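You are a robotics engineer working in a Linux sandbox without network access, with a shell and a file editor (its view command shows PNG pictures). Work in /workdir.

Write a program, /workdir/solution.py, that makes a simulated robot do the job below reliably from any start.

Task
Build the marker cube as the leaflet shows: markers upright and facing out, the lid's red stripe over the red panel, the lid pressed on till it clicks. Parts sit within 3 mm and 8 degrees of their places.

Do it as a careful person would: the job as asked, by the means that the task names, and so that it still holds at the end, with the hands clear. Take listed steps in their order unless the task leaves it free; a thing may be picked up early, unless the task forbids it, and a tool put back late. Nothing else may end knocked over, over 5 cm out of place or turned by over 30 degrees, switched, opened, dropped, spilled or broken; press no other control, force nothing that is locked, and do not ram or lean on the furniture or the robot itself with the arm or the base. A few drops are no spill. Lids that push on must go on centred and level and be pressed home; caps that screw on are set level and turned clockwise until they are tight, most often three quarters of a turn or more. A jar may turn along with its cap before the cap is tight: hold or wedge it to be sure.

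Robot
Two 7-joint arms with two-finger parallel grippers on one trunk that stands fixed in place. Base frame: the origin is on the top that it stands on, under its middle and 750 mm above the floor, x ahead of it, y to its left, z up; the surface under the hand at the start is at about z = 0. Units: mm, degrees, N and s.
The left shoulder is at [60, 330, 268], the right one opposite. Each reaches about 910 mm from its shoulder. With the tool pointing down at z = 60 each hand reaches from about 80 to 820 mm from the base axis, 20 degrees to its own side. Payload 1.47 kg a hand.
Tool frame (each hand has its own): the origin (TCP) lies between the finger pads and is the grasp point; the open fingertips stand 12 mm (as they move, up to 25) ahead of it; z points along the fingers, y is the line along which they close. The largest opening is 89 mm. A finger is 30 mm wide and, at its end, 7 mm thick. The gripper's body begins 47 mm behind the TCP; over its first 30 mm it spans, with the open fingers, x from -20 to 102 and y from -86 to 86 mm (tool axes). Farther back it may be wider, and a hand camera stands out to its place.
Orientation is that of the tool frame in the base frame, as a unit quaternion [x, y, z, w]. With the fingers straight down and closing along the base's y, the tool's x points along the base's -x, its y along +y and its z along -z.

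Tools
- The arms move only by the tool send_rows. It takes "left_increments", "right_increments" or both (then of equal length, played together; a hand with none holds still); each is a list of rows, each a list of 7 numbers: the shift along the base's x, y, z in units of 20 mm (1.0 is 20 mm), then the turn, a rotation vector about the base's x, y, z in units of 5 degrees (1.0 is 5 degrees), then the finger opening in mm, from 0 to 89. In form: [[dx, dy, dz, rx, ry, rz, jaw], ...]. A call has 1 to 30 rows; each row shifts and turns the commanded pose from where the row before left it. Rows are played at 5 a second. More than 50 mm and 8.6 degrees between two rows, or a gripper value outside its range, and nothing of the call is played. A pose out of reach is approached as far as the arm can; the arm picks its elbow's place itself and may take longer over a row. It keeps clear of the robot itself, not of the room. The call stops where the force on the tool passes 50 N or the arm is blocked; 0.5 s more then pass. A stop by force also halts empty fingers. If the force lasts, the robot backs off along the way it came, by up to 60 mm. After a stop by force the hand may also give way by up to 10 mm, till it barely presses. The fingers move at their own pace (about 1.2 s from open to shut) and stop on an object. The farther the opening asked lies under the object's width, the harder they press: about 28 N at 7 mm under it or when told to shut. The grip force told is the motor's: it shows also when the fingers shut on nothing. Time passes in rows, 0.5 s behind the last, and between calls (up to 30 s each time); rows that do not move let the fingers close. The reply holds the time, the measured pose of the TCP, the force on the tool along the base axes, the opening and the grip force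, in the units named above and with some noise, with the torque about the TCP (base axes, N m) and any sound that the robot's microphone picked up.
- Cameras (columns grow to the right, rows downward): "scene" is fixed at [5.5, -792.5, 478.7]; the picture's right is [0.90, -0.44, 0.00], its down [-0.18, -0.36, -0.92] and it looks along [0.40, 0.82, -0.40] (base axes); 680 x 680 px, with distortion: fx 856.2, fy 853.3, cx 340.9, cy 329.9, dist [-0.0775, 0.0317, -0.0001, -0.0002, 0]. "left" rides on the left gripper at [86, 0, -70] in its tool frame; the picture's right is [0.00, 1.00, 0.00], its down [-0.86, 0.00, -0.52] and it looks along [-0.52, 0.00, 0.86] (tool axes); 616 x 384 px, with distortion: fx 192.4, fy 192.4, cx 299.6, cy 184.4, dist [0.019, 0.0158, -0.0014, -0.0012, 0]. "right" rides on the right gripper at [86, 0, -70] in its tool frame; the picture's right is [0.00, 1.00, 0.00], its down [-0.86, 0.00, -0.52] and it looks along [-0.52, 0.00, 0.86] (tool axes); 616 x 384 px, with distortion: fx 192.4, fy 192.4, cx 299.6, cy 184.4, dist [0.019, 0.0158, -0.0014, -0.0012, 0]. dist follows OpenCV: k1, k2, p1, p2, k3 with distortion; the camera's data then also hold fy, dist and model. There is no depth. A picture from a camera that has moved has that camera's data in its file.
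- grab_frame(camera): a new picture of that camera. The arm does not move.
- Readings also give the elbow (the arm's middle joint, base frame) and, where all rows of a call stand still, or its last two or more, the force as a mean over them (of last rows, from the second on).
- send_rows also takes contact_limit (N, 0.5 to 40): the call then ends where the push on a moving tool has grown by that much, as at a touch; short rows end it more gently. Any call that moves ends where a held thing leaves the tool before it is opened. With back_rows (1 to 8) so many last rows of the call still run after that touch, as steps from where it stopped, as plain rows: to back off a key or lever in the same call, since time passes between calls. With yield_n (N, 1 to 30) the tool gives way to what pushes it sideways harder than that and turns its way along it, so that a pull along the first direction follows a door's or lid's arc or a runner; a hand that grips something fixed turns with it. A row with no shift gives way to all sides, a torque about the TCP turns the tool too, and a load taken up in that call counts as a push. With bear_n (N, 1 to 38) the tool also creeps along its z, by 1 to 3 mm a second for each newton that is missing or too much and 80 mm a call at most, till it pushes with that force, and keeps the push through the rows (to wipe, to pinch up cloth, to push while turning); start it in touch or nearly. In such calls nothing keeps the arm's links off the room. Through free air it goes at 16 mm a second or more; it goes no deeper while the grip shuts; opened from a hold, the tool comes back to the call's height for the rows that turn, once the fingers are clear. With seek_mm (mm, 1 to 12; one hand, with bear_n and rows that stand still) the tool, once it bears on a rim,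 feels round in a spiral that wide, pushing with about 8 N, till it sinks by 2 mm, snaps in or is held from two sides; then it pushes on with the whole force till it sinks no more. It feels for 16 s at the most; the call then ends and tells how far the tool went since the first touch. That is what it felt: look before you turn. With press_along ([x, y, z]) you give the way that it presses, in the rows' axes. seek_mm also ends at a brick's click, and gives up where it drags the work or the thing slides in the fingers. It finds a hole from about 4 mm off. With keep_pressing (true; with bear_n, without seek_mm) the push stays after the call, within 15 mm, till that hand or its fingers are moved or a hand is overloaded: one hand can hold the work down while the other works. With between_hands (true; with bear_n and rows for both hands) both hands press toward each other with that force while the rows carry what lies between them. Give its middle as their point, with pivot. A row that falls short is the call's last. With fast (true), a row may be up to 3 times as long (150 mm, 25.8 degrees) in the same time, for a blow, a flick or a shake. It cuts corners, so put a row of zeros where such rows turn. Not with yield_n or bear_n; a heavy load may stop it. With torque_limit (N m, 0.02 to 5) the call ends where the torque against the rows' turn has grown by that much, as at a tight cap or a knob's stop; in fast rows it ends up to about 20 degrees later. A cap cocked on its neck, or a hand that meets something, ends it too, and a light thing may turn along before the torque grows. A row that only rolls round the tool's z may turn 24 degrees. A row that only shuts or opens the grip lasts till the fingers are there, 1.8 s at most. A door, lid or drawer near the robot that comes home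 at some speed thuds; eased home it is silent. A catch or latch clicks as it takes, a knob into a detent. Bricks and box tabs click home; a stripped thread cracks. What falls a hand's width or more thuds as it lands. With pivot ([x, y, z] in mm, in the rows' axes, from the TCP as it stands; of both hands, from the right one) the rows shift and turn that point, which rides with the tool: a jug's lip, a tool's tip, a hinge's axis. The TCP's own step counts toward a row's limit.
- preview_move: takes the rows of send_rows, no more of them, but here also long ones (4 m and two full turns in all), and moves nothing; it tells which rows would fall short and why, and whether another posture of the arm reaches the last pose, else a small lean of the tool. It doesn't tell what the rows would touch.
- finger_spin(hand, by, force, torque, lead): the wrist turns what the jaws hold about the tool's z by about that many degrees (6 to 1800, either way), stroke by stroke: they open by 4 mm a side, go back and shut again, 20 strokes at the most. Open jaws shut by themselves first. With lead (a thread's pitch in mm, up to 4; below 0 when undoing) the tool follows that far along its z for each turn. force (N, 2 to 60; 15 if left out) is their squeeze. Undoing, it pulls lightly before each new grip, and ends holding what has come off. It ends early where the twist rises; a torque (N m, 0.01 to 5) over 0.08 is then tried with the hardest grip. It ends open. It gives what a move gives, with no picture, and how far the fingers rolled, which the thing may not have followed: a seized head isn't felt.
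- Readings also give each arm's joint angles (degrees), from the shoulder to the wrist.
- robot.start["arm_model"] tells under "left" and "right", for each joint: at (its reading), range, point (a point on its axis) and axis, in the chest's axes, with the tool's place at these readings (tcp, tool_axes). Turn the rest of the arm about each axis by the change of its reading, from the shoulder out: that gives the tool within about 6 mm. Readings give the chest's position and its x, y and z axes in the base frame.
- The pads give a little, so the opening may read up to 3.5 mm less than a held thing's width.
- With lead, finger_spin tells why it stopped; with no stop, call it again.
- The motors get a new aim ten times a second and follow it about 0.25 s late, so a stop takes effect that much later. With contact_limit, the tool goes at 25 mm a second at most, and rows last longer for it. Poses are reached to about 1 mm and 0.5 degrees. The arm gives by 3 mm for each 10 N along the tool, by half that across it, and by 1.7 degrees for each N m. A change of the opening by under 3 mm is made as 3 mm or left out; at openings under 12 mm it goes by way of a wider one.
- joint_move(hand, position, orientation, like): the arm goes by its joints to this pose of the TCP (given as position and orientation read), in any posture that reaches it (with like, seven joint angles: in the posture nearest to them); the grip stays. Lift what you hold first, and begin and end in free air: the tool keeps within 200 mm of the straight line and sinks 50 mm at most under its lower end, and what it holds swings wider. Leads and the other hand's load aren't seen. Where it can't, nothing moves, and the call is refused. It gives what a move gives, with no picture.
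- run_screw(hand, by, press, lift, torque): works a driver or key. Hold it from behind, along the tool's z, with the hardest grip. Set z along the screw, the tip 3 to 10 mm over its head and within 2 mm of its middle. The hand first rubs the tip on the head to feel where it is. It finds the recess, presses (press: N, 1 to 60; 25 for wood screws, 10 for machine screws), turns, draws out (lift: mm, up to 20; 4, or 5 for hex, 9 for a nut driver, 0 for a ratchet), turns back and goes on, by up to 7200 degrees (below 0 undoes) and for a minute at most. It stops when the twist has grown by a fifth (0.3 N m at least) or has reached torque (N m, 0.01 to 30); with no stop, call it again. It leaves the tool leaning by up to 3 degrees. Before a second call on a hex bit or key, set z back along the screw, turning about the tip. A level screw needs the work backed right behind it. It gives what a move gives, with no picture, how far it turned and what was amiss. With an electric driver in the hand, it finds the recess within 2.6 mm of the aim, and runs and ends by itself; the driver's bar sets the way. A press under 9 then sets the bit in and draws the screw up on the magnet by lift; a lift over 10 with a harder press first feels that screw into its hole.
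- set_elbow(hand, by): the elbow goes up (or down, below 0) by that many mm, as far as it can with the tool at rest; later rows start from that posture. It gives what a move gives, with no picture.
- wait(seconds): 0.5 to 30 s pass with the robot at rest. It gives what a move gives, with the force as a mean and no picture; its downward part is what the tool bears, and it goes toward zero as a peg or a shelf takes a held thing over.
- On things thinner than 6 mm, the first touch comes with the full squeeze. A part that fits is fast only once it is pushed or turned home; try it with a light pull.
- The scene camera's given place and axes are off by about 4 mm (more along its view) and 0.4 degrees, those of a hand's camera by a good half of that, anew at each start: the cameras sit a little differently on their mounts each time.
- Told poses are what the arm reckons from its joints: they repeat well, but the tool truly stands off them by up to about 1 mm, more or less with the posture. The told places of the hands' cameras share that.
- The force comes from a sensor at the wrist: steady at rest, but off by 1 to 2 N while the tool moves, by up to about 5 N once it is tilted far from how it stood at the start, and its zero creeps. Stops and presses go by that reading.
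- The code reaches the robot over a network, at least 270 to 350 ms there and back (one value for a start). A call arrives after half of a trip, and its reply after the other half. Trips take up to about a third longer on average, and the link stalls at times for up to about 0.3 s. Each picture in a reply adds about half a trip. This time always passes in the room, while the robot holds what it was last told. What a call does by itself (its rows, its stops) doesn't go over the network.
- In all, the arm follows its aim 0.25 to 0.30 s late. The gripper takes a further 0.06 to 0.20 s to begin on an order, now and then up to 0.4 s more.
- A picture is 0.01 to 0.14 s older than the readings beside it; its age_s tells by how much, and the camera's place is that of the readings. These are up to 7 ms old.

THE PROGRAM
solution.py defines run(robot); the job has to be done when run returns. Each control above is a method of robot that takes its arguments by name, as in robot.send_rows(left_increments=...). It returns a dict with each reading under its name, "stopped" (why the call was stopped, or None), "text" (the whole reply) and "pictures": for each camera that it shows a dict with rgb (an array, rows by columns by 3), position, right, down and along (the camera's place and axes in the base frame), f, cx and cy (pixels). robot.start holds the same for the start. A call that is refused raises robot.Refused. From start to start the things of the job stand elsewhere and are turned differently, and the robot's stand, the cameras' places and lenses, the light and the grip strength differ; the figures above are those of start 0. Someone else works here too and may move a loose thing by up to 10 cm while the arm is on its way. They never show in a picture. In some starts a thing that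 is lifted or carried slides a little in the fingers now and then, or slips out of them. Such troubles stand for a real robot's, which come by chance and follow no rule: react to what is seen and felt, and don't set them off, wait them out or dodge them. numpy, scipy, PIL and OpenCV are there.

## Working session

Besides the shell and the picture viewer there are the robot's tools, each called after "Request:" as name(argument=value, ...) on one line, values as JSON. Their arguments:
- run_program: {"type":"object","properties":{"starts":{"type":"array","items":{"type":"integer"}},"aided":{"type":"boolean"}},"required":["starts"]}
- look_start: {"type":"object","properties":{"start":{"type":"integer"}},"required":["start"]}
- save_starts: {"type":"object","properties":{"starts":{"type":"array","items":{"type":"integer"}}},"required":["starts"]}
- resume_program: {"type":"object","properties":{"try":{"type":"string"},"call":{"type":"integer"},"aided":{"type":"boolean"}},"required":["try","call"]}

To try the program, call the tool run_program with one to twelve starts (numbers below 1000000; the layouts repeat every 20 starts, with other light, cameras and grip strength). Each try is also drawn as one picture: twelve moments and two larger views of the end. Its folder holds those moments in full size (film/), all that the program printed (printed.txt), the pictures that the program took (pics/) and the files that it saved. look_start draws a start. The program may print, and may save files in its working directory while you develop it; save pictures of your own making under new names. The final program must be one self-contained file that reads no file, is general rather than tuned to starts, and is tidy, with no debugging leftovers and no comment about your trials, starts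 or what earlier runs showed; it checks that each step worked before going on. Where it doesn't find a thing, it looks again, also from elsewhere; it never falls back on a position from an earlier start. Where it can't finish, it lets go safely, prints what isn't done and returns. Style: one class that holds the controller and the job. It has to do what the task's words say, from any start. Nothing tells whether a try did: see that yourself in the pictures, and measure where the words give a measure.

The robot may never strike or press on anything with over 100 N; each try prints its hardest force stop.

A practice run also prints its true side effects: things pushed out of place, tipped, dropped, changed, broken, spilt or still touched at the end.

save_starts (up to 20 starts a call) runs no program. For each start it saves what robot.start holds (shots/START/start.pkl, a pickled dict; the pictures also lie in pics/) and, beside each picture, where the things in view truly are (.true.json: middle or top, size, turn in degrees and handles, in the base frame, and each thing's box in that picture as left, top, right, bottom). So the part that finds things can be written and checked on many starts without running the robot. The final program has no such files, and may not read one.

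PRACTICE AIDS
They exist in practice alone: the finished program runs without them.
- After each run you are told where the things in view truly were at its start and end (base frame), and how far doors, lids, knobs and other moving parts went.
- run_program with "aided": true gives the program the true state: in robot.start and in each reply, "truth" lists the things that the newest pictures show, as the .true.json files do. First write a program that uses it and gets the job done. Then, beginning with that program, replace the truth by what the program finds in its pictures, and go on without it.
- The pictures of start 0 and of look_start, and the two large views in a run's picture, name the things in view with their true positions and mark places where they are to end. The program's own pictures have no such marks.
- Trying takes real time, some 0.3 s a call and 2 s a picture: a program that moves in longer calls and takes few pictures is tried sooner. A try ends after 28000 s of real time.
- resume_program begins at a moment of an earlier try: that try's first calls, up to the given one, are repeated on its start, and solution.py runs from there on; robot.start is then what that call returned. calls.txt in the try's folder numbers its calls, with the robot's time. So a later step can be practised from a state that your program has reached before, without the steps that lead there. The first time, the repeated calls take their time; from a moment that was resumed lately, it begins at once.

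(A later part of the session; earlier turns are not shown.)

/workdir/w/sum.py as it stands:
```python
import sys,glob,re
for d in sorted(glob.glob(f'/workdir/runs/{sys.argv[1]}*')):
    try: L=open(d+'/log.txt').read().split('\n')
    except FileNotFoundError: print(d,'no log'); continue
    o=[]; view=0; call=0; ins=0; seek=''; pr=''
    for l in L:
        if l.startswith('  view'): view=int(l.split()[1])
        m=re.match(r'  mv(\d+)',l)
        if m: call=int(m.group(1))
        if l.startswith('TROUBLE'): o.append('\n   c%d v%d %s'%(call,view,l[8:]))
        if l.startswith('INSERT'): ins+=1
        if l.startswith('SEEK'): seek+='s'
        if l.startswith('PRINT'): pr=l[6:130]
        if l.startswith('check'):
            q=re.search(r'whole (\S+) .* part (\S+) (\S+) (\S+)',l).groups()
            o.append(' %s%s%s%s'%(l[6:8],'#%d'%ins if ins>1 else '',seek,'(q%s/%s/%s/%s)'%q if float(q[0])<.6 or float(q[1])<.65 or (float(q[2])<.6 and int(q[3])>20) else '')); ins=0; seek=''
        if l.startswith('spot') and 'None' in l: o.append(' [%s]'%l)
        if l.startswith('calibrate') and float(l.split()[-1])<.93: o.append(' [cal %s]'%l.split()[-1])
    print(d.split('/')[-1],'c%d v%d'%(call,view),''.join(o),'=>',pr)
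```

Request:
run_program(starts=[220,223,224,227,228,229,232,233,234,239], aided=true)

```text
start 220: the program ran to its end; ended at 800 s after 438 calls; force stops 0; side effects: none; picture: runs/018_start220/film.png
truly, at the start (base frame, mm): cube base middle [295.0, 31.0, 51.0], turned 144.0 degrees; brass weight middle [371.0, 292.0, 28.0], turned -125.0 degrees; brass weight middle [340.0, 448.0, 11.0], turned 172.0 degrees; steel weight middle [157.0, 207.0, 28.0], turned -179.0 degrees; corner post middle [329.0, 386.0, 48.0], turned -98.0 degrees; corner post middle [321.0, 330.0, 48.0], turned -98.0 degrees; corner post middle [313.0, 275.0, 48.0], turned -98.0 degrees; corner post middle [305.0, 220.0, 48.0], turned -98.0 degrees; red marker panel middle [320.0, -308.0, 45.0], turned -90.0 degrees; blue marker panel middle [210.0, -308.0, 45.0], turned -90.0 degrees; green marker panel middle [375.0, -308.0, 45.0], turned -90.0 degrees; yellow marker panel middle [265.0, -308.0, 45.0], turned -90.0 degrees; cube lid middle [258.0, -161.0, 19.0], turned -1.0 degrees; leaflet middle [525.0, 50.0, 133.0], turned -90.0 degrees; kitting board middle [290.0, -240.0, 11.0], turned -90.0 degrees; kitting board middle [257.0, 311.0, 10.0], turned -98.0 degrees
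truly, at the end (base frame, mm): cube base middle [292.0, 32.0, 51.0], turned 142.0 degrees; brass weight middle [295.0, 7.0, 34.0], turned 131.0 degrees; brass weight middle [317.0, 35.0, 34.0], turned 86.0 degrees; steel weight middle [266.0, 29.0, 34.0], turned -112.0 degrees; corner post middle [357.0, 41.0, 54.0], turned -128.0 degrees; corner post middle [300.0, -32.0, 54.0], turned -129.0 degrees; corner post middle [227.0, 24.0, 54.0], turned -127.0 degrees; corner post middle [284.0, 97.0, 54.0], turned -127.0 degrees; blue marker panel middle [256.0, 61.0, 56.0], turned -128.0 degrees; green marker panel middle [264.0, -4.0, 56.0], turned -38.0 degrees; cube lid middle [292.0, 32.0, 105.0], turned 142.0 degrees; test lamp switch middle [417.0, -511.0, 30.0], turned to 7.0 degrees (shut -7.0, open 7.0); tracker power switch middle [445.0, -650.0, 51.0], turned to -7.0 degrees (shut -7.0, open 7.0); violet test lamp middle [436.0, -486.0, 42.0], turned 142.0 degrees; grey lead middle [76.0, -594.0, 11.0]; log key middle [445.0, -700.0, 48.0], slid to -0.0 (shut 0.0, open 5.0)
truly, parts that move: test lamp switch turns from -7 (shut) to 7 (open) degrees: 7 at the start, 7 to 7 on the way, 7 at the end; tracker power switch turns from -7 (shut) to 7 (open) degrees: -7 at the start, -7 to -7 on the way, -7 at the end; table scale tare button slides from 0 (shut) to 2 (open) mm: -0 at the start, -0 to -0 on the way, -0 at the end; log key slides from 0 (shut) to 5 (open) mm: -0 at the start, -0 to -0 on the way, -0 at the end

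start 223: the program ran to its end; ended at 844 s after 478 calls; force stops 0; side effects: none; picture: runs/018_start223/film.png
truly, at the start (base frame, mm): cube base middle [320.0, 174.0, 51.0], turned -82.0 degrees; brass weight middle [373.0, 306.0, 20.0], turned -104.0 degrees; brass weight middle [324.0, 586.0, 11.0], turned -176.0 degrees; steel weight middle [214.0, 394.0, 28.0], turned 132.0 degrees; corner post middle [350.0, 524.0, 48.0], turned -90.0 degrees; corner post middle [350.0, 468.0, 48.0], turned -90.0 degrees; corner post middle [350.0, 412.0, 48.0], turned -90.0 degrees; corner post middle [350.0, 356.0, 48.0], turned -90.0 degrees; red marker panel middle [320.0, -208.0, 45.0], turned -90.0 degrees; blue marker panel middle [210.0, -208.0, 45.0], turned -90.0 degrees; green marker panel middle [375.0, -208.0, 45.0], turned -90.0 degrees; yellow marker panel middle [265.0, -208.0, 45.0], turned -90.0 degrees; cube lid middle [301.0, -5.0, 17.0], turned -117.0 degrees; leaflet middle [525.0, 150.0, 133.0], turned -90.0 degrees; mailer box lid middle [740.0, 53.0, 75.0], turned to -0.0 degrees (shut 0.0, open 125.0); kitting board middle [290.0, 440.0, 10.0], turned -90.0 degrees
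truly, at the end (base frame, mm): cube base middle [320.0, 174.0, 51.0], turned -82.0 degrees; corner post middle [372.0, 135.0, 54.0], turned -172.0 degrees; corner post middle [267.0, 213.0, 54.0], turned -79.0 degrees; corner post middle [359.0, 226.0, 54.0], turned -82.0 degrees; corner post middle [281.0, 122.0, 54.0], turned -172.0 degrees; red marker panel middle [274.0, 167.0, 56.0], turned -82.0 degrees; blue marker panel middle [327.0, 128.0, 56.0], turned 8.0 degrees; yellow marker panel middle [313.0, 220.0, 56.0], turned -172.0 degrees; cube lid middle [320.0, 174.0, 105.0], turned -82.0 degrees; kitting board middle [290.0, 440.0, 10.0], turned -90.0 degrees; tracker power switch middle [445.0, -550.0, 51.0], turned to -7.0 degrees (shut -7.0, open 7.0); log key middle [445.0, -600.0, 48.0], slid to -0.0 (shut 0.0, open 5.0); calibration key middle [445.0, -650.0, 48.0], slid to -0.0 (shut 0.0, open 5.0); test lamp switch middle [417.0, -411.0, 30.0], turned to 7.0 degrees (shut -7.0, open 7.0); grey lead middle [76.0, -494.0, 11.0]; yellow lead middle [75.0, -588.0, 11.0]
truly, parts that move: mailer box lid turns from 0 (shut) to 125 (open) degrees: -0 at the start, -0 to -0 on the way, -0 at the end; test lamp switch turns from -7 (shut) to 7 (open) degrees: 7 at the start, 7 to 7 on the way, 7 at the end; tracker power switch turns from -7 (shut) to 7 (open) degrees: -7 at the start, -7 to -7 on the way, -7 at the end; table scale tare button slides from 0 (shut) to 2 (open) mm: -0 at the start, -0 to -0 on the way, -0 at the end; log key slides from 0 (shut) to 5 (open) mm: -0 at the start, -0 to -0 on the way, -0 at the end; calibration key slides from 0 (shut) to 5 (open) mm: -0 at the start, -0 to -0 on the way, -0 at the end

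start 224: the program ran to its end; ended at 837 s after 455 calls; force stops 0; side effects: none; picture: runs/018_start224/film.png
truly, at the start (base frame, mm): cube base middle [375.0, 35.0, 51.0], turned 14.0 degrees; brass weight middle [363.0, 352.0, 28.0], turned -11.0 degrees; brass weight middle [464.0, 473.0, 20.0], turned 40.0 degrees; steel weight middle [198.0, 227.0, 11.0], turned -92.0 degrees; corner post middle [400.0, 424.0, 48.0], turned -90.0 degrees; corner post middle [400.0, 368.0, 48.0], turned -90.0 degrees; corner post middle [400.0, 312.0, 48.0], turned -90.0 degrees; corner post middle [400.0, 256.0, 48.0], turned -90.0 degrees; red marker panel middle [370.0, -308.0, 45.0], turned -90.0 degrees; blue marker panel middle [260.0, -308.0, 45.0], turned -90.0 degrees; green marker panel middle [425.0, -308.0, 45.0], turned -90.0 degrees; yellow marker panel middle [315.0, -308.0, 45.0], turned -90.0 degrees; cube lid middle [363.0, -138.0, 19.0], turned 40.0 degrees; leaflet middle [575.0, 50.0, 133.0], turned -90.0 degrees; kitting board middle [340.0, 340.0, 10.0], turned -90.0 degrees; kitting board middle [340.0, -240.0, 11.0], turned -90.0 degrees
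truly, at the end (base frame, mm): cube base middle [375.0, 35.0, 51.0], turned 14.0 degrees; brass weight middle [363.0, 12.0, 34.0], turned -74.0 degrees; brass weight middle [353.0, 48.0, 34.0], turned 55.0 degrees; steel weight middle [388.0, 56.0, 34.0], turned 2.0 degrees; corner post middle [432.0, 2.0, 54.0], turned -166.0 degrees; corner post middle [342.0, -21.0, 54.0], turned -76.0 degrees; corner post middle [319.0, 68.0, 54.0], turned -76.0 degrees; corner post middle [409.0, 91.0, 54.0], turned -74.0 degrees; yellow marker panel middle [331.0, 24.0, 56.0], turned -76.0 degrees; cube lid middle [375.0, 35.0, 105.0], turned 14.0 degrees; grey lead middle [126.0, -594.0, 11.0]; test lamp switch middle [467.0, -511.0, 30.0], turned to 7.0 degrees (shut -7.0, open 7.0); yellow lead middle [125.0, -688.0, 11.0]; kitting board middle [340.0, 340.0, 10.0], turned -90.0 degrees; grey plug middle [28.0, -570.0, 15.0], turned -90.0 degrees; tracker power switch middle [495.0, -650.0, 51.0], turned to -7.0 degrees (shut -7.0, open 7.0)
truly, parts that move: test lamp switch turns from -7 (shut) to 7 (open) degrees: 7 at the start, 7 to 7 on the way, 7 at the end; mailer box lid turns from 0 (shut) to 125 (open) degrees: -0 at the start, -0 to -0 on the way, -0 at the end; table scale tare button slides from 0 (shut) to 2 (open) mm: -0 at the start, -0 to -0 on the way, -0 at the end; tracker power switch turns from -7 (shut) to 7 (open) degrees: -7 at the start, -7 to -7 on the way, -7 at the end

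start 227: the program ran to its end; ended at 768 s after 425 calls; force stops 0; side effects: none; picture: runs/018_start227/film.png
truly, at the start (base frame, mm): cube base middle [313.0, 78.0, 51.0], turned -20.0 degrees; brass weight middle [377.0, 296.0, 28.0], turned 15.0 degrees; brass weight middle [251.0, 252.0, 28.0], turned -12.0 degrees; steel weight middle [197.0, 239.0, 28.0], turned -151.0 degrees; corner post middle [349.0, 403.0, 48.0], turned -99.0 degrees; corner post middle [339.0, 348.0, 48.0], turned -99.0 degrees; corner post middle [330.0, 293.0, 48.0], turned -99.0 degrees; corner post middle [321.0, 237.0, 48.0], turned -99.0 degrees; red marker panel middle [320.0, -308.0, 45.0], turned -90.0 degrees; blue marker panel middle [210.0, -308.0, 45.0], turned -90.0 degrees; green marker panel middle [375.0, -308.0, 45.0], turned -90.0 degrees; yellow marker panel middle [265.0, -308.0, 45.0], turned -90.0 degrees; cube lid middle [295.0, -156.0, 19.0], turned -134.0 degrees; leaflet middle [525.0, 50.0, 133.0], turned -90.0 degrees; kitting board middle [276.0, 330.0, 10.0], turned -99.0 degrees; small white box middle [481.0, 451.0, 34.0], turned -90.0 degrees
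truly, at the end (base frame, mm): cube base middle [314.0, 78.0, 51.0], turned -20.0 degrees; brass weight middle [291.0, 66.0, 34.0], turned -85.0 degrees; brass weight middle [303.0, 101.0, 34.0], turned -61.0 degrees; steel weight middle [337.0, 88.0, 34.0], turned -150.0 degrees; corner post middle [341.0, 18.0, 54.0], turned 159.0 degrees; corner post middle [255.0, 50.0, 54.0], turned -108.0 degrees; corner post middle [287.0, 137.0, 54.0], turned -109.0 degrees; corner post middle [373.0, 105.0, 54.0], turned -109.0 degrees; green marker panel middle [330.0, 122.0, 56.0], turned 160.0 degrees; yellow marker panel middle [271.0, 94.0, 56.0], turned -110.0 degrees; cube lid middle [314.0, 78.0, 105.0], turned -20.0 degrees; test lamp switch middle [417.0, -511.0, 30.0], turned to 7.0 degrees (shut -7.0, open 7.0); tracker power switch middle [445.0, -650.0, 51.0], turned to -7.0 degrees (shut -7.0, open 7.0); violet test lamp middle [436.0, -486.0, 42.0], turned 142.0 degrees; table scale tare button middle [194.0, 720.0, 19.0], slid to -0.0 (shut 0.0, open 2.0); grey lead middle [76.0, -594.0, 11.0]
truly, parts that move: table scale tare button slides from 0 (shut) to 2 (open) mm: -0 at the start, -0 to -0 on the way, -0 at the end; test lamp switch turns from -7 (shut) to 7 (open) degrees: 7 at the start, 7 to 7 on the way, 7 at the end; tracker power switch turns from -7 (shut) to 7 (open) degrees: -7 at the start, -7 to -7 on the way, -7 at the end; mailer box lid turns from 0 (shut) to 125 (open) degrees: -0 at the start, -0 to -0 on the way, -0 at the end

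start 228: the program ran to its end; ended at 761 s after 428 calls; force stops 0; side effects: none; picture: runs/018_start228/film.png
truly, at the start (base frame, mm): cube base middle [331.0, 71.0, 51.0], turned -25.0 degrees; brass weight middle [363.0, 312.0, 28.0], turned -3.0 degrees; brass weight middle [297.0, 482.0, 11.0], turned 179.0 degrees; steel weight middle [268.0, 330.0, 28.0], turned -56.0 degrees; corner post middle [400.0, 424.0, 48.0], turned -90.0 degrees; corner post middle [400.0, 368.0, 48.0], turned -90.0 degrees; corner post middle [400.0, 312.0, 48.0], turned -90.0 degrees; corner post middle [400.0, 256.0, 48.0], turned -90.0 degrees; red marker panel middle [370.0, -308.0, 45.0], turned -90.0 degrees; blue marker panel middle [260.0, -308.0, 45.0], turned -90.0 degrees; green marker panel middle [425.0, -308.0, 45.0], turned -90.0 degrees; yellow marker panel middle [315.0, -308.0, 45.0], turned -90.0 degrees; cube lid middle [316.0, -175.0, 19.0], turned 104.0 degrees; leaflet middle [575.0, 50.0, 133.0], turned -90.0 degrees; kitting board middle [340.0, 340.0, 10.0], turned -90.0 degrees; kitting board middle [340.0, -240.0, 11.0], turned -90.0 degrees
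truly, at the end (base frame, mm): cube base middle [330.0, 70.0, 51.0], turned -26.0 degrees; brass weight middle [321.0, 95.0, 34.0], turned -125.0 degrees; brass weight middle [306.0, 61.0, 34.0], turned 98.0 degrees; steel weight middle [354.0, 78.0, 34.0], turned -40.0 degrees; corner post middle [392.0, 92.0, 54.0], turned 154.0 degrees; corner post middle [268.0, 49.0, 54.0], turned -115.0 degrees; corner post middle [308.0, 132.0, 54.0], turned -114.0 degrees; corner post middle [351.0, 9.0, 54.0], turned -116.0 degrees; red marker panel middle [309.0, 29.0, 56.0], turned -26.0 degrees; cube lid middle [330.0, 70.0, 105.0], turned -26.0 degrees; grey lead middle [126.0, -594.0, 11.0]; test lamp switch middle [467.0, -511.0, 30.0], turned to 7.0 degrees (shut -7.0, open 7.0); yellow lead middle [125.0, -688.0, 11.0]; kitting board middle [340.0, 340.0, 10.0], turned -90.0 degrees; grey plug middle [28.0, -570.0, 15.0], turned -90.0 degrees; tracker power switch middle [495.0, -650.0, 51.0], turned to -7.0 degrees (shut -7.0, open 7.0)
truly, parts that move: table scale tare button slides from 0 (shut) to 2 (open) mm: -0 at the start, -0 to -0 on the way, -0 at the end; test lamp switch turns from -7 (shut) to 7 (open) degrees: 7 at the start, 7 to 7 on the way, 7 at the end; tracker power switch turns from -7 (shut) to 7 (open) degrees: -7 at the start, -7 to -7 on the way, -7 at the end

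start 229: the program ran to its end; ended at 365 s after 211 calls; force stops 0; side effects: none; picture: runs/018_start229/film.png
truly, at the start (base frame, mm): cube base middle [313.0, -95.0, 51.0], turned 179.0 degrees; brass weight middle [438.0, 266.0, 28.0], turned -48.0 degrees; brass weight middle [377.0, 393.0, 11.0], turned -2.0 degrees; steel weight middle [181.0, 137.0, 11.0], turned -90.0 degrees; corner post middle [400.0, 324.0, 48.0], turned -90.0 degrees; corner post middle [400.0, 268.0, 48.0], turned -90.0 degrees; corner post middle [400.0, 212.0, 48.0], turned -90.0 degrees; corner post middle [400.0, 156.0, 48.0], turned -90.0 degrees; red marker panel middle [370.0, -408.0, 45.0], turned -90.0 degrees; blue marker panel middle [260.0, -408.0, 45.0], turned -90.0 degrees; green marker panel middle [425.0, -408.0, 45.0], turned -90.0 degrees; yellow marker panel middle [315.0, -408.0, 45.0], turned -90.0 degrees; cube lid middle [298.0, -277.0, 19.0], turned 41.0 degrees; leaflet middle [575.0, -50.0, 133.0], turned -90.0 degrees; kitting board middle [340.0, 240.0, 10.0], turned -90.0 degrees; kitting board middle [340.0, -340.0, 11.0], turned -90.0 degrees
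truly, at the end (base frame, mm): cube base middle [313.0, -95.0, 51.0], turned 179.0 degrees; brass weight middle [332.0, -78.0, 34.0], turned -139.0 degrees; brass weight middle [291.0, 161.0, 19.0], turned -150.0 degrees; steel weight middle [181.0, 137.0, 11.0], turned -90.0 degrees; corner post middle [400.0, 324.0, 48.0], turned -90.0 degrees; corner post middle [400.0, 268.0, 48.0], turned -90.0 degrees; corner post middle [400.0, 212.0, 48.0], turned -90.0 degrees; corner post middle [400.0, 156.0, 48.0], turned -90.0 degrees; red marker panel middle [370.0, -408.0, 45.0], turned -90.0 degrees; blue marker panel middle [260.0, -408.0, 45.0], turned -90.0 degrees; green marker panel middle [425.0, -408.0, 45.0], turned -90.0 degrees; yellow marker panel middle [315.0, -408.0, 45.0], turned -90.0 degrees; cube lid middle [298.0, -277.0, 19.0], turned 41.0 degrees; table scale middle [330.0, 675.0, 9.0], turned -90.0 degrees; test lamp switch middle [467.0, -611.0, 30.0], turned to 7.0 degrees (shut -7.0, open 7.0); grey lead middle [126.0, -694.0, 11.0]
truly, parts that move: test lamp switch turns from -7 (shut) to 7 (open) degrees: 7 at the start, 7 to 7 on the way, 7 at the end; table scale tare button slides from 0 (shut) to 2 (open) mm: -0 at the start, -0 to -0 on the way, -0 at the end

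start 232: the program ran to its end; ended at 718 s after 395 calls; force stops 0; side effects: none; picture: runs/018_start232/film.png
truly, at the start (base frame, mm): cube base middle [392.0, 96.0, 51.0], turned -112.0 degrees; brass weight middle [440.0, 223.0, 28.0], turned 129.0 degrees; brass weight middle [323.0, 419.0, 28.0], turned -40.0 degrees; steel weight middle [184.0, 220.0, 11.0], turned 89.0 degrees; corner post middle [402.0, 404.0, 48.0], turned -92.0 degrees; corner post middle [401.0, 348.0, 48.0], turned -92.0 degrees; corner post middle [399.0, 292.0, 48.0], turned -92.0 degrees; corner post middle [397.0, 236.0, 48.0], turned -92.0 degrees; red marker panel middle [370.0, -308.0, 45.0], turned -90.0 degrees; blue marker panel middle [260.0, -308.0, 45.0], turned -90.0 degrees; green marker panel middle [425.0, -308.0, 45.0], turned -90.0 degrees; yellow marker panel middle [315.0, -308.0, 45.0], turned -90.0 degrees; cube lid middle [391.0, -175.0, 19.0], turned -175.0 degrees; kitting board middle [340.0, 321.0, 10.0], turned -92.0 degrees; leaflet middle [575.0, 50.0, 133.0], turned -90.0 degrees; kitting board middle [340.0, -240.0, 11.0], turned -90.0 degrees
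truly, at the end (base frame, mm): cube base middle [392.0, 97.0, 51.0], turned -112.0 degrees; brass weight middle [415.0, 106.0, 34.0], turned 133.0 degrees; brass weight middle [382.0, 120.0, 34.0], turned -125.0 degrees; steel weight middle [402.0, 74.0, 34.0], turned 170.0 degrees; corner post middle [332.0, 71.0, 54.0], turned 159.0 degrees; corner post middle [367.0, 157.0, 54.0], turned -112.0 degrees; corner post middle [452.0, 122.0, 54.0], turned -112.0 degrees; corner post middle [417.0, 37.0, 54.0], turned -112.0 degrees; blue marker panel middle [375.0, 54.0, 56.0], turned -22.0 degrees; cube lid middle [392.0, 97.0, 105.0], turned -112.0 degrees; grey lead middle [126.0, -594.0, 11.0]; test lamp switch middle [467.0, -511.0, 30.0], turned to 7.0 degrees (shut -7.0, open 7.0); yellow lead middle [125.0, -688.0, 11.0]; tracker power switch middle [495.0, -650.0, 51.0], turned to -7.0 degrees (shut -7.0, open 7.0); grey plug middle [28.0, -570.0, 15.0], turned -90.0 degrees; violet test lamp middle [486.0, -486.0, 42.0], turned 142.0 degrees
truly, parts that move: table scale tare button slides from 0 (shut) to 2 (open) mm: -0 at the start, -0 to -0 on the way, -0 at the end; test lamp switch turns from -7 (shut) to 7 (open) degrees: 7 at the start, 7 to 7 on the way, 7 at the end; tracker power switch turns from -7 (shut) to 7 (open) degrees: -7 at the start, -7 to -7 on the way, -7 at the end; mailer box lid turns from 0 (shut) to 125 (open) degrees: -0 at the start, -0 to -0 on the way, -0 at the end

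start 233: the program ran to its end; ended at 885 s after 495 calls; force stops 0; side effects: none; picture: runs/018_start233/film.png
truly, at the start (base frame, mm): cube base middle [392.0, 80.0, 51.0], turned 13.0 degrees; brass weight middle [441.0, 369.0, 28.0], turned 152.0 degrees; brass weight middle [292.0, 226.0, 28.0], turned -150.0 degrees; steel weight middle [223.0, 180.0, 11.0], turned 2.0 degrees; corner post middle [400.0, 424.0, 48.0], turned -90.0 degrees; corner post middle [400.0, 368.0, 48.0], turned -90.0 degrees; corner post middle [400.0, 312.0, 48.0], turned -90.0 degrees; corner post middle [400.0, 256.0, 48.0], turned -90.0 degrees; red marker panel middle [370.0, -308.0, 45.0], turned -90.0 degrees; blue marker panel middle [260.0, -308.0, 45.0], turned -90.0 degrees; green marker panel middle [425.0, -308.0, 45.0], turned -90.0 degrees; yellow marker panel middle [315.0, -308.0, 45.0], turned -90.0 degrees; cube lid middle [306.0, -151.0, 19.0], turned 86.0 degrees; leaflet middle [575.0, 50.0, 133.0], turned -90.0 degrees; kitting board middle [340.0, -240.0, 11.0], turned -90.0 degrees; kitting board middle [340.0, 340.0, 10.0], turned -90.0 degrees
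truly, at the end (base frame, mm): cube base middle [392.0, 80.0, 51.0], turned 13.0 degrees; brass weight middle [378.0, 58.0, 34.0], turned 73.0 degrees; brass weight middle [370.0, 93.0, 34.0], turned -144.0 degrees; steel weight middle [406.0, 102.0, 34.0], turned 173.0 degrees; corner post middle [447.0, 46.0, 54.0], turned -167.0 degrees; corner post middle [357.0, 25.0, 54.0], turned -77.0 degrees; corner post middle [337.0, 115.0, 54.0], turned -77.0 degrees; corner post middle [426.0, 136.0, 54.0], turned -74.0 degrees; green marker panel middle [382.0, 125.0, 56.0], turned -167.0 degrees; yellow marker panel middle [347.0, 71.0, 56.0], turned -77.0 degrees; cube lid middle [392.0, 80.0, 105.0], turned 13.0 degrees; grey lead middle [126.0, -594.0, 11.0]; test lamp switch middle [467.0, -511.0, 30.0], turned to 7.0 degrees (shut -7.0, open 7.0); yellow lead middle [125.0, -688.0, 11.0]; kitting board middle [340.0, 340.0, 10.0], turned -90.0 degrees; grey plug middle [28.0, -570.0, 15.0], turned -90.0 degrees
truly, parts that move: table scale tare button slides from 0 (shut) to 2 (open) mm: -0 at the start, -0 to -0 on the way, -0 at the end; test lamp switch turns from -7 (shut) to 7 (open) degrees: 7 at the start, 7 to 7 on the way, 7 at the end; tracker power switch turns from -7 (shut) to 7 (open) degrees: -7 at the start, -7 to -7 on the way, -7 at the end; mailer box lid turns from 0 (shut) to 125 (open) degrees: -0 at the start, -0 to -0 on the way, -0 at the end

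start 234: the program ran to its end; ended at 962 s after 554 calls; force stops 0; side effects: none; picture: runs/018_start234/film.png
truly, at the start (base frame, mm): cube base middle [311.0, -26.0, 51.0], turned 112.0 degrees; brass weight middle [345.0, 311.0, 28.0], turned -86.0 degrees; brass weight middle [444.0, 414.0, 28.0], turned 72.0 degrees; steel weight middle [178.0, 254.0, 11.0], turned -92.0 degrees; corner post middle [385.0, 423.0, 48.0], turned -88.0 degrees; corner post middle [386.0, 368.0, 48.0], turned -88.0 degrees; corner post middle [388.0, 312.0, 48.0], turned -88.0 degrees; corner post middle [390.0, 256.0, 48.0], turned -88.0 degrees; red marker panel middle [370.0, -308.0, 45.0], turned -90.0 degrees; blue marker panel middle [260.0, -308.0, 45.0], turned -90.0 degrees; green marker panel middle [425.0, -308.0, 45.0], turned -90.0 degrees; yellow marker panel middle [315.0, -308.0, 45.0], turned -90.0 degrees; cube lid middle [400.0, -174.0, 19.0], turned 3.0 degrees; kitting board middle [340.0, -240.0, 11.0], turned -90.0 degrees; leaflet middle [575.0, 50.0, 133.0], turned -90.0 degrees; kitting board middle [327.0, 338.0, 10.0], turned -88.0 degrees
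truly, at the end (base frame, mm): cube base middle [238.0, -11.0, 51.0], turned 113.0 degrees; brass weight middle [261.0, -21.0, 34.0], turned -144.0 degrees; brass weight middle [228.0, -34.0, 34.0], turned -66.0 degrees; steel weight middle [215.0, -1.0, 34.0], turned 37.0 degrees; corner post middle [263.0, 50.0, 54.0], turned -153.0 degrees; corner post middle [298.0, -36.0, 54.0], turned -71.0 degrees; corner post middle [213.0, -71.0, 54.0], turned -158.0 degrees; corner post middle [177.0, 14.0, 54.0], turned -157.0 degrees; red marker panel middle [281.0, 8.0, 56.0], turned 113.0 degrees; blue marker panel middle [220.0, 32.0, 56.0], turned -157.0 degrees; green marker panel middle [195.0, -28.0, 56.0], turned -67.0 degrees; yellow marker panel middle [256.0, -53.0, 56.0], turned 22.0 degrees; cube lid middle [238.0, -11.0, 105.0], turned 113.0 degrees; grey lead middle [126.0, -594.0, 11.0]; table scale tare button middle [244.0, 720.0, 19.0], slid to -0.0 (shut 0.0, open 2.0); test lamp switch middle [467.0, -511.0, 30.0], turned to 7.0 degrees (shut -7.0, open 7.0)
truly, parts that move: table scale tare button slides from 0 (shut) to 2 (open) mm: -0 at the start, -0 to -0 on the way, -0 at the end; test lamp switch turns from -7 (shut) to 7 (open) degrees: 7 at the start, 7 to 7 on the way, 7 at the end

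start 239: the program ran to its end; ended at 745 s after 397 calls; force stops 0; side effects: none; picture: runs/018_start239/film.png
truly, at the start (base frame, mm): cube base middle [314.0, -26.0, 51.0], turned 94.0 degrees; brass weight middle [310.0, 249.0, 28.0], turned -164.0 degrees; brass weight middle [267.0, 361.0, 28.0], turned 89.0 degrees; steel weight middle [197.0, 196.0, 28.0], turned -16.0 degrees; corner post middle [348.0, 391.0, 48.0], turned -90.0 degrees; corner post middle [348.0, 335.0, 48.0], turned -90.0 degrees; corner post middle [348.0, 279.0, 48.0], turned -90.0 degrees; corner post middle [348.0, 223.0, 48.0], turned -90.0 degrees; red marker panel middle [320.0, -358.0, 45.0], turned -90.0 degrees; blue marker panel middle [210.0, -358.0, 45.0], turned -90.0 degrees; green marker panel middle [375.0, -358.0, 45.0], turned -90.0 degrees; yellow marker panel middle [265.0, -358.0, 45.0], turned -90.0 degrees; cube lid middle [256.0, -231.0, 19.0], turned 116.0 degrees; kitting board middle [290.0, -290.0, 11.0], turned -90.0 degrees; leaflet middle [525.0, 0.0, 133.0], turned -90.0 degrees; kitting board middle [288.0, 307.0, 10.0], turned -90.0 degrees
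truly, at the end (base frame, mm): cube base middle [312.0, -26.0, 51.0], turned 94.0 degrees; brass weight middle [296.0, -46.0, 34.0], turned 21.0 degrees; brass weight middle [332.0, -43.0, 34.0], turned 50.0 degrees; steel weight middle [293.0, -10.0, 34.0], turned -5.0 degrees; corner post middle [362.0, -69.0, 54.0], turned -86.0 degrees; corner post middle [270.0, -76.0, 54.0], turned -86.0 degrees; corner post middle [355.0, 23.0, 54.0], turned -86.0 degrees; corner post middle [263.0, 16.0, 54.0], turned -86.0 degrees; green marker panel middle [267.0, -30.0, 56.0], turned -86.0 degrees; cube lid middle [312.0, -26.0, 105.0], turned 94.0 degrees; test lamp switch middle [417.0, -561.0, 30.0], turned to 7.0 degrees (shut -7.0, open 7.0); violet test lamp middle [436.0, -536.0, 42.0], turned 142.0 degrees; table scale middle [280.0, 725.0, 9.0], turned -90.0 degrees; tracker power switch middle [445.0, -700.0, 51.0], turned to -7.0 degrees (shut -7.0, open 7.0); grey lead middle [76.0, -644.0, 11.0]; small white box middle [481.0, 401.0, 34.0], turned -90.0 degrees
truly, parts that move: test lamp switch turns from -7 (shut) to 7 (open) degrees: 7 at the start, 7 to 7 on the way, 7 at the end; table scale tare button slides from 0 (shut) to 2 (open) mm: -0 at the start, -0 to -0 on the way, -0 at the end; tracker power switch turns from -7 (shut) to 7 (open) degrees: -7 at the start, -7 to -7 on the way, -7 at the end
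```

```bash
cd /workdir; python w/sum.py 018
```

```text
018_start220 c438 v84  br brs st co(q0.84/0.56/0.97/123) co co#4 co ye gr bl#3 re(q0.52/0.95/0.0/0)
   c420 v81 lid it does not go in li#8 => The marker cube is built.
018_start223 c478 v90 
   c123 v25 brass weight it slipped out of the fingers br(q0.86/0.12/0.0/4) br br st co co co co ye gr bl re li => The marker cube is built.
018_start224 c455 v84  br br
   c141 v30 steel weight the right arm fell short
   c144 v30 steel weight the right arm fell short
   c149 v30 steel weight the right arm fell short
   c153 v30 steel weight the right arm fell short st co co(q0.87/0.51/1.0/146) co co ye gr bl re li#4 => The marker cube is built.
018_start227 c425 v85  br
   c121 v27 brass weight it slipped out of the fingers br st co co(q0.86/0.55/0.96/141) co#2 co ye gr bl re li#2(q0.58/0.71/1.0/267) => The marker cube is built.
018_start228 c428 v85  br br sts co co#2(q0.86/0.46/0.94/143)
   c234 v47 corner post it is not seen in its seat co(q0.81/0.61/0.97/86) co co ye gr bl re li#3 => The marker cube is built.
018_start229 c211 v50  br
   c119 v27 brass weight it slipped out of the fingers
   c138 v32 brass weight it is not where it was
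   c154 v36 brass weight it is not where it was
   c169 v40 brass weight it is not where it was
   c187 v45 brass weight it is not where it was
   c206 v50 brass weight it is not where it was => Stopped: the brass weight could not be put in. Not in place: brass weight, steel weight, corner post, corner post, corner po
018_start232 c395 v82  br br st co co co co ye gr bl re li#2 => The marker cube is built.
018_start233 c495 v97 
   c89 v22 brass weight it slipped out of the fingers br br
   c163 v37 steel weight it slipped out of the fingers
   c201 v42 steel weight it slipped out of the fingers sts co co(q0.87/0.53/0.99/144) co co ye gr#2 bl re li => The marker cube is built.
018_start234 c554 v113  [cal 0.18] br br st co co co
   c321 v64 corner post it is not where it was
   c335 v68 corner post it is not where it was
   c351 v72 corner post it is not where it was
   c365 v76 corner post it is not where it was
   c379 v80 corner post it is not where it was co ye#4 gr bl re li#5 => The marker cube is built.
018_start239 c397 v80  br brs st co co co co ye gr bl re li#2 => The marker cube is built.
```

```bash
cd /workdir; ls; ls src w; wc -l src/*; cat w/build.py
```

```text
pics
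runs
shots
solution.py
src
start0
w
src:
a_head.py
b_shapes.py
c_parts.py
d_rays.py
e_see.py
f_grip.py
g_find.py
h_plan.py
m_arm.py
n_job.py

w:
__pycache__
a.png
build.py
c1.py
c2.py
c3.py
c4.py
c5.py
cmap.py
core.py
cstat.py
devhead.py
dims.py
e1.py
e2.py
e3.py
e4.py
ed.py
exlib.py
f1.py
f2.py
full.py
lv.py
mont.py
ov.py
p1.py
rect.py
scenes0.png
scenes1.png
scenes2.png
scenes3.png
sl.sh
sum.py
t1.py
tl.py
truth.py
vw.py
x1.py
x2.py
x3.py
x4.py
x5.py
x6.py
x7.py
x8.py
   92 src/a_head.py
   65 src/b_shapes.py
  112 src/c_parts.py
   85 src/d_rays.py
  206 src/e_see.py
   21 src/f_grip.py
  178 src/g_find.py
  135 src/h_plan.py
  245 src/m_arm.py
  274 src/n_job.py
 1413 total
import glob,sys,re
src=''.join(open(f).read().rstrip('\n')+'\n\n' for f in sorted(glob.glob('/workdir/src/[a-z]_*.py')))
src=re.sub(r'\n+(\n(?:def |class |# -----))',r'\n\n\1',src)
src=re.sub(r'(# -{64} .*)\n+(def |class )',r'\1\n\n\2',src)
if sys.argv[1]=='final':
    src=''.join(l for l in src.splitlines(True) if not l.rstrip().endswith('#dev')).rstrip('\n')+'\n'
else:
    src+='\n'+open('/workdir/w/devhead.py').read()+'\n'+open(f'/workdir/w/{sys.argv[1]}.py').read()
open('/workdir/solution.py','w').write(src); compile(src,'s','exec'); print(len(src.splitlines()),'lines')
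```

```bash
cd /workdir; cat src/a_head.py src/b_shapes.py src/c_parts.py src/d_rays.py
```

```text
"""Builds the marker cube with two arms, guided by the hand cameras.

Units are mm, degrees and N. A pose is a 4 x 4 matrix in the robot's base frame.
"""
from contextlib import suppress
from itertools import product
from types import SimpleNamespace

import cv2
import numpy as np
from scipy.spatial.transform import Rotation


# ---------------------------------------------------------------- poses

UP = np.array([0.0, 0.0, 1.0])


def shift(x=0.0, y=0.0, z=0.0):
    pose = np.eye(4)
    pose[:3, 3] = x, y, z
    return pose


def turn(x=0.0, y=0.0, z=0.0):
    """The pose that turns by a rotation vector."""
    pose = np.eye(4)
    pose[:3, :3] = Rotation.from_rotvec([x, y, z], degrees=True).as_matrix()
    return pose


def raised(pose, height):
    return shift(z=height) @ pose


def inverse(pose):
    result = np.eye(4)
    result[:3, :3] = pose[:3, :3].T
    result[:3, 3] = -pose[:3, 3] @ pose[:3, :3]
    return result


def apply(pose, points):
    return np.asarray(points, float) @ pose[:3, :3].T + pose[:3, 3]


def nudged(pose, step):
    """The pose shifted by step[:3] and turned about its origin by step[3:], in base axes."""
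    result = turn(*step[3:]) @ pose
    result[:3, 3] = pose[:3, 3] + step[:3]
    return result


def step_between(start, end):
    """The step with which nudged() takes start to end."""
    rotation = Rotation.from_matrix(end[:3, :3] @ start[:3, :3].T)
    return np.r_[end[:3, 3] - start[:3, 3], rotation.as_rotvec(degrees=True)]


def wrap(angle, period=360.0):
    return (angle + period / 2) % period - period / 2


def bearing(vector):
    return np.degrees(np.arctan2(vector[1], vector[0]))


def heading(angle):
    return np.array([np.cos(np.radians(angle)), np.sin(np.radians(angle)), 0.0])


def tilt(pose):
    return np.degrees(np.arccos(np.clip(pose[2, 2], -1, 1)))


def unit(vectors):
    return vectors / np.maximum(np.linalg.norm(vectors, axis=-1, keepdims=True), 1e-9)


def gap(a, b):
    """The level distance between two poses."""
    return np.linalg.norm(a[:2, 3] - b[:2, 3])


def tool_pose(position, yaw, pitch=0.0):
    """Fingers down, the camera looking toward yaw; a pitch swings the fingers that way too."""
    return shift(*position) @ turn(z=yaw) @ turn(y=180 - pitch)


def tool_yaw(pose):
    return bearing(pose[:, 1]) - 90


# ---------------------------------------------------------------- shapes of the parts

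GROUND, RED, GREEN, BLUE, YELLOW, DARK, LIGHT, UNSURE = range(8)


def box(colour, centre, size):
    return SimpleNamespace(colour=colour, centre=np.array(centre, float), half=np.array(size) / 2, bore=None)


def tube(colour, centre, diameter, height, bore=0.0):
    """An upright cylinder, hollow if it has a bore."""
    half = np.array([diameter, diameter, height]) / 2
    return SimpleNamespace(colour=colour, centre=np.array(centre, float), half=half, bore=bore / 2)


def spaced(half, spacing):
    count = max(1, round(2 * half / spacing))
    return ((np.arange(count) + 0.5) / count * 2 - 1) * half


def solid_edges(solid, spacing):
    """Points on a solid's edges, each followed by the edge's direction."""
    rows = []
    if solid.bore is None:
        for along in range(3):
            if solid.half[along] < 0.2:
                continue
            across = [axis for axis in range(3) if axis != along]
            for signs in product(*[(-1, 1) if solid.half[axis] > 0.2 else (0,) for axis in across]):
                for place in spaced(solid.half[along], spacing):
                    offset = np.eye(3)[along] * place
                    offset[across] = solid.half[across] * signs
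                    rows.append([*(solid.centre + offset), *np.eye(3)[along]])
        return rows
    for radius, end in product({solid.half[0], solid.bore} - {0}, (-1, 1) if solid.half[2] > 0.2 else (0,)):
        for angle in spaced(180, min(30, np.degrees(spacing / radius))):
            rows.append([*(solid.centre + radius * heading(angle) + end * solid.half[2] * UP), *heading(angle + 90)])
    return rows


def shape(solids, spacing=2.0):
    edges = np.array([row for solid in solids if solid.colour != UNSURE for row in solid_edges(solid, spacing)])
    low = np.min([solid.centre - solid.half for solid in solids], axis=0)
    high = np.max([solid.centre + solid.half for solid in solids], axis=0)
    return SimpleNamespace(solids=solids, edges=edges.reshape(-1, 6), spacing=spacing, low=low, high=high)


def marker(centre, across, up, side, rows):
    """A black square with white cells, printed on a face."""
    across, up = np.array(across, float), np.array(up, float)
    out, face, cell = np.cross(across, up), np.abs(across + up), side / 6
    solids = [box(DARK, centre, face * side + 0.02 * np.abs(out))]
    for row, column in product(range(4), repeat=2):
        if rows[row][column] == "1":
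            middle = centre + cell * ((column - 1.5) * across + (1.5 - row) * up)
            solids.append(box(LIGHT, middle, face * cell + 0.04 * np.abs(out)))
    return solids


def placed(solids, pose):
    """Copies of solids at a pose that is turned by quarter turns about z."""
    return [SimpleNamespace(colour=solid.colour, centre=apply(pose, solid.centre), bore=solid.bore,
                            half=abs(pose[:3, :3]) @ solid.half) for solid in solids]


DECK = 14.5            # height of the base plate, on which weights and posts stand
SILL_TOP = 18.5        # height of the coloured sills, on which the panels stand
ROD_TOP = 102.0
ROD_PITCH = 46.0       # rods, sills and panels lie this far from the middle
RING_PITCH = 18.0
POST_LENGTH = 80.0
PANEL_WIDTH, PANEL_HEIGHT = 82.0, 74.0
LID_PLATE, LID_HEIGHT, LID_KNOB = 8.0, 21.0, 48.0
BOARD = 8.0            # thickness of the kitting boards

SIDES = {RED: 0, BLUE: 90, GREEN: 180, YELLOW: 270}    # each side's turn from the red one, which faces -y
CORNERS = list(product((-1, 1), repeat=2))
RINGS = {(-1, -1): YELLOW, (-1, 1): YELLOW, (1, 1): DARK, (1, -1): UNSURE}
MARKERS = {RED: ("0111", "0000", "1111", "0011"), GREEN: ("0111", "0101", "0001", "1011"),
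           BLUE: ("1001", "1100", "1010", "1110"), YELLOW: ("1101", "0011", "1100", "1001")}


def base_shape():
    solids = [box(LIGHT, (0, 0, DECK / 2), (110, 110, DECK))]
    for colour, side in SIDES.items():
        centre = ROD_PITCH * heading(side - 90) + UP * (DECK + SILL_TOP) / 2
        solids.append(box(colour, centre, (*((18, 73) if side % 180 else (73, 18)), SILL_TOP - DECK)))
    for (x, y), colour in RINGS.items():
        solids.append(tube(colour, (x * RING_PITCH, y * RING_PITCH, DECK + 3), 28.7, 6, 22.9))
        solids.append(tube(UNSURE, (x * ROD_PITCH, y * ROD_PITCH, (DECK + ROD_TOP) / 2), 5, ROD_TOP - DECK))
    return shape(solids)


def weight_shape(colour):
    return shape([tube(colour, (0, 0, 12.3), 21.2, 24.6), tube(colour, (0, 0, 32), 13.2, 15.2)], 1.5)


def post_shape():
    solids = [box(DARK, (x * 5.75, y * 5.75, POST_LENGTH / 2), (5.9, 5.9, POST_LENGTH)) for x, y in CORNERS]
    return shape(solids + [box(DARK, (0, 0, POST_LENGTH / 2), (8.7, 8.7, POST_LENGTH))], 1.5)


def panel_shape(colour):
    """A panel stands on its origin; its marker faces -y."""
    middle = np.array([0, -2, PANEL_HEIGHT / 2])
    return shape([box(colour, (0, 0, PANEL_HEIGHT / 2), (PANEL_WIDTH, 4, PANEL_HEIGHT)),
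                  box(LIGHT, middle, (46.4, 0.01, 46.4)),
                  *marker(middle, (1, 0, 0), UP, 36, MARKERS[colour])])


def lid_shape():
    """The lid lies on its origin; its stripe is toward -y."""
    solids = [box(LIGHT, (0, 0, LID_PLATE / 2), (110, 110, LID_PLATE)),
              box(LIGHT, (0, 0, LID_HEIGHT / 2), (LID_KNOB, LID_KNOB, LID_HEIGHT)),
              box(RED, (0, -44, LID_PLATE), (64, 16, 0.02)),
              *marker(UP * LID_HEIGHT, (1, 0, 0), (0, 1, 0), 37.4, ("1011", "0000", "0110", "1111"))]
    holes = [tube(DARK, (x * ROD_PITCH, y * ROD_PITCH, LID_PLATE), 5.5, 0.02) for x, y in CORNERS]
    return shape(solids + holes)


def rails_shape():
    """The holder in which a panel stands on its board."""
    return shape([box(DARK, (0, side * 4.7, 7), (60, 4, 14)) for side in (-1, 1)])


NAMES = {RED: "red", GREEN: "green", BLUE: "blue", YELLOW: "yellow"}

# How each kind of part is taken from the top: its width there, the fingertips' height over its foot, the opening to
# come down with, the turns of the hand that fit it and the greatest pitch with which it can be put in; how far over
# its seat it first meets the cube, and below which height it has gone in.
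KINDS = {"weight": SimpleNamespace(width=14, tips=27, opening=28, turns=range(0, 360, 15), pitch=20,
                                   entry=6, home=2.5),
         "post": SimpleNamespace(width=18, tips=52, opening=32, turns=range(0, 360, 90), pitch=20,
                                 entry=ROD_TOP - DECK, home=25),
         "panel": SimpleNamespace(width=4, tips=46, opening=22, turns=(0, 180), pitch=35,
                                  entry=DECK + POST_LENGTH - SILL_TOP, home=25),
         "lid": SimpleNamespace(width=LID_KNOB, tips=LID_PLATE + 1.5, opening=66, turns=range(0, 360, 90), pitch=0,
                                entry=ROD_TOP - DECK - POST_LENGTH, home=4.5)}

# How a part that lies is taken from the side: its width there, the opening, how far from its foot the fingers
# grip, and how far their tips pass its axis.
SIDE_GRIPS = {"weight": SimpleNamespace(width=22, opening=34, height=12, past=6),
              "post": SimpleNamespace(width=18, opening=32, height=25, past=5),
              "panel": SimpleNamespace(width=PANEL_WIDTH, opening=89, height=PANEL_HEIGHT / 2, past=2.5)}


def make_base():
    return SimpleNamespace(name="base", kind="base", colour=None, shape=base_shape(), pose=None)


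def make_part(name, kind, colour, part_shape):
    return SimpleNamespace(name=name, kind=kind, colour=colour, shape=part_shape, pose=None, seat=None,
                           mounted=False, lost=False, failures=[])


def make_parts():
    """The parts in the order in which they go in."""
    return [make_part("brass weight", "weight", YELLOW, weight_shape(YELLOW)),
            make_part("brass weight", "weight", YELLOW, weight_shape(YELLOW)),
            make_part("steel weight", "weight", DARK, weight_shape(DARK)),
            *(make_part("corner post", "post", DARK, post_shape()) for _ in CORNERS),
            *(make_part(f"{NAMES[colour]} panel", "panel", colour, panel_shape(colour))
              for colour in (YELLOW, GREEN, BLUE, RED)),
            make_part("lid", "lid", None, lid_shape())]


def seats(part):
    """The poses in the base at which a part may sit."""
    if part.kind == "weight":
        return [shift(x * RING_PITCH, y * RING_PITCH, DECK) for (x, y), ring in RINGS.items() if ring == part.colour]
    if part.kind == "post":
        return [shift(x * ROD_PITCH, y * ROD_PITCH, DECK) for x, y in CORNERS]
    if part.kind == "panel":
        return [turn(z=SIDES[part.colour]) @ shift(0, -ROD_PITCH, SILL_TOP)]
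    return [shift(z=DECK + POST_LENGTH)]


# ---------------------------------------------------------------- cameras and rays

def project(view, points, camera=None):
    """The pixels at which a view sees points; those behind or far beside it go far outside."""
    local = apply(inverse(view.camera if camera is None else camera), points)
    depth = np.maximum(local[..., 2], 1e-3)
    x, y = np.clip(local[..., 0] / depth, -3, 3), np.clip(local[..., 1] / depth, -3, 3)
    k1, k2, p1, p2, k3 = view.dist
    r2 = x * x + y * y
    gain = 1 + r2 * (k1 + r2 * (k2 + r2 * k3))
    pixels = np.stack([x * gain + 2 * p1 * x * y + p2 * (r2 + 2 * x * x),
                       y * gain + 2 * p2 * x * y + p1 * (r2 + 2 * y * y)], -1) * view.focal + view.centre
    pixels[(local[..., 2] < 5) | (r2 > 5)] = -1000
    return pixels


def in_picture(view, pixels, margin):
    size = np.array(view.rgb.shape[1::-1])
    return np.all((pixels >= margin) & (pixels <= size - 1 - margin), axis=-1)


def sample(image, pixels):
    """The image's values at an array of pixels, interpolated; zero outside."""
    flat = pixels.reshape(-1, 2).astype(np.float32)
    padded = np.resize(flat, (len(flat) // 256 + 1, 256, 2))
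    values = cv2.remap(image, padded, None, cv2.INTER_LINEAR)
    return values.reshape(-1, *image.shape[2:])[:len(flat)].reshape(pixels.shape[:-1] + image.shape[2:])


def slab_span(origin, rays, low, high):
    first, second = (low - origin) / rays, (high - origin) / rays
    return np.minimum(first, second).max(-1), np.maximum(first, second).min(-1)


def circle_span(origin, rays, radius):
    a = rays[:, 0] ** 2 + rays[:, 1] ** 2
    b = rays[:, :2] @ origin[:2]
    square = b * b - a * (origin[:2] @ origin[:2] - radius ** 2)
    root = np.sqrt(np.maximum(square, 0))
    return np.where(square > 0, (-b - root) / a, np.inf), (-b + root) / a


def first_hit(solid, origin, rays):
    """How far each ray goes till it meets a solid."""
    origin = origin - solid.centre
    if solid.bore is None:
        near, far = slab_span(origin, rays, -solid.half, solid.half)
    else:
        near, far = slab_span(origin[2:], rays[:, 2:], -solid.half[2], solid.half[2])
        enter, leave = circle_span(origin, rays, solid.half[0])
        near, far = np.maximum(near, enter), np.minimum(far, leave)
        if solid.bore:
            enter, leave = circle_span(origin, rays, solid.bore)
            near = np.where((enter < near) & (near < leave), leave, near)
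    return np.where((near < far) & (near > 0), near, np.inf)


def cast(bodies, origin, rays):
    """For each ray: the distance, the colour and the index of the body that it meets first."""
    distance, colour, owner = np.full(len(rays), np.inf), np.full(len(rays), GROUND), np.full(len(rays), -1)
    for index, body in enumerate(bodies):
        start = apply(inverse(body.pose), origin)
        local = rays @ body.pose[:3, :3] + 1e-12
        near, far = slab_span(start, local, body.shape.low, body.shape.high)
        chosen = np.flatnonzero((near < far) & (far > 0))
        for solid in body.shape.solids if len(chosen) else ():
            hit = first_hit(solid, start, local[chosen])
            closer = hit < distance[chosen]
            won = chosen[closer]
            distance[won], colour[won], owner[won] = hit[closer], solid.colour, index
    return distance, colour, owner


def pixel_rays(view, pixels):
    matrix = np.array([[view.focal[0], 0, view.centre[0]], [0, view.focal[1], view.centre[1]], [0, 0, 1]])
    flat = cv2.undistortPoints(pixels.reshape(-1, 1, 2).astype(float), matrix, view.dist).reshape(-1, 2)
    return unit(np.c_[flat, np.ones(len(flat))]) @ view.camera[:3, :3].T


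def told_camera(picture):
    pose = shift(*picture["position"])
    pose[:3, :3] = Rotation.from_matrix(np.array([picture[axis] for axis in ("right", "down", "along")]).T).as_matrix()
    return pose
```

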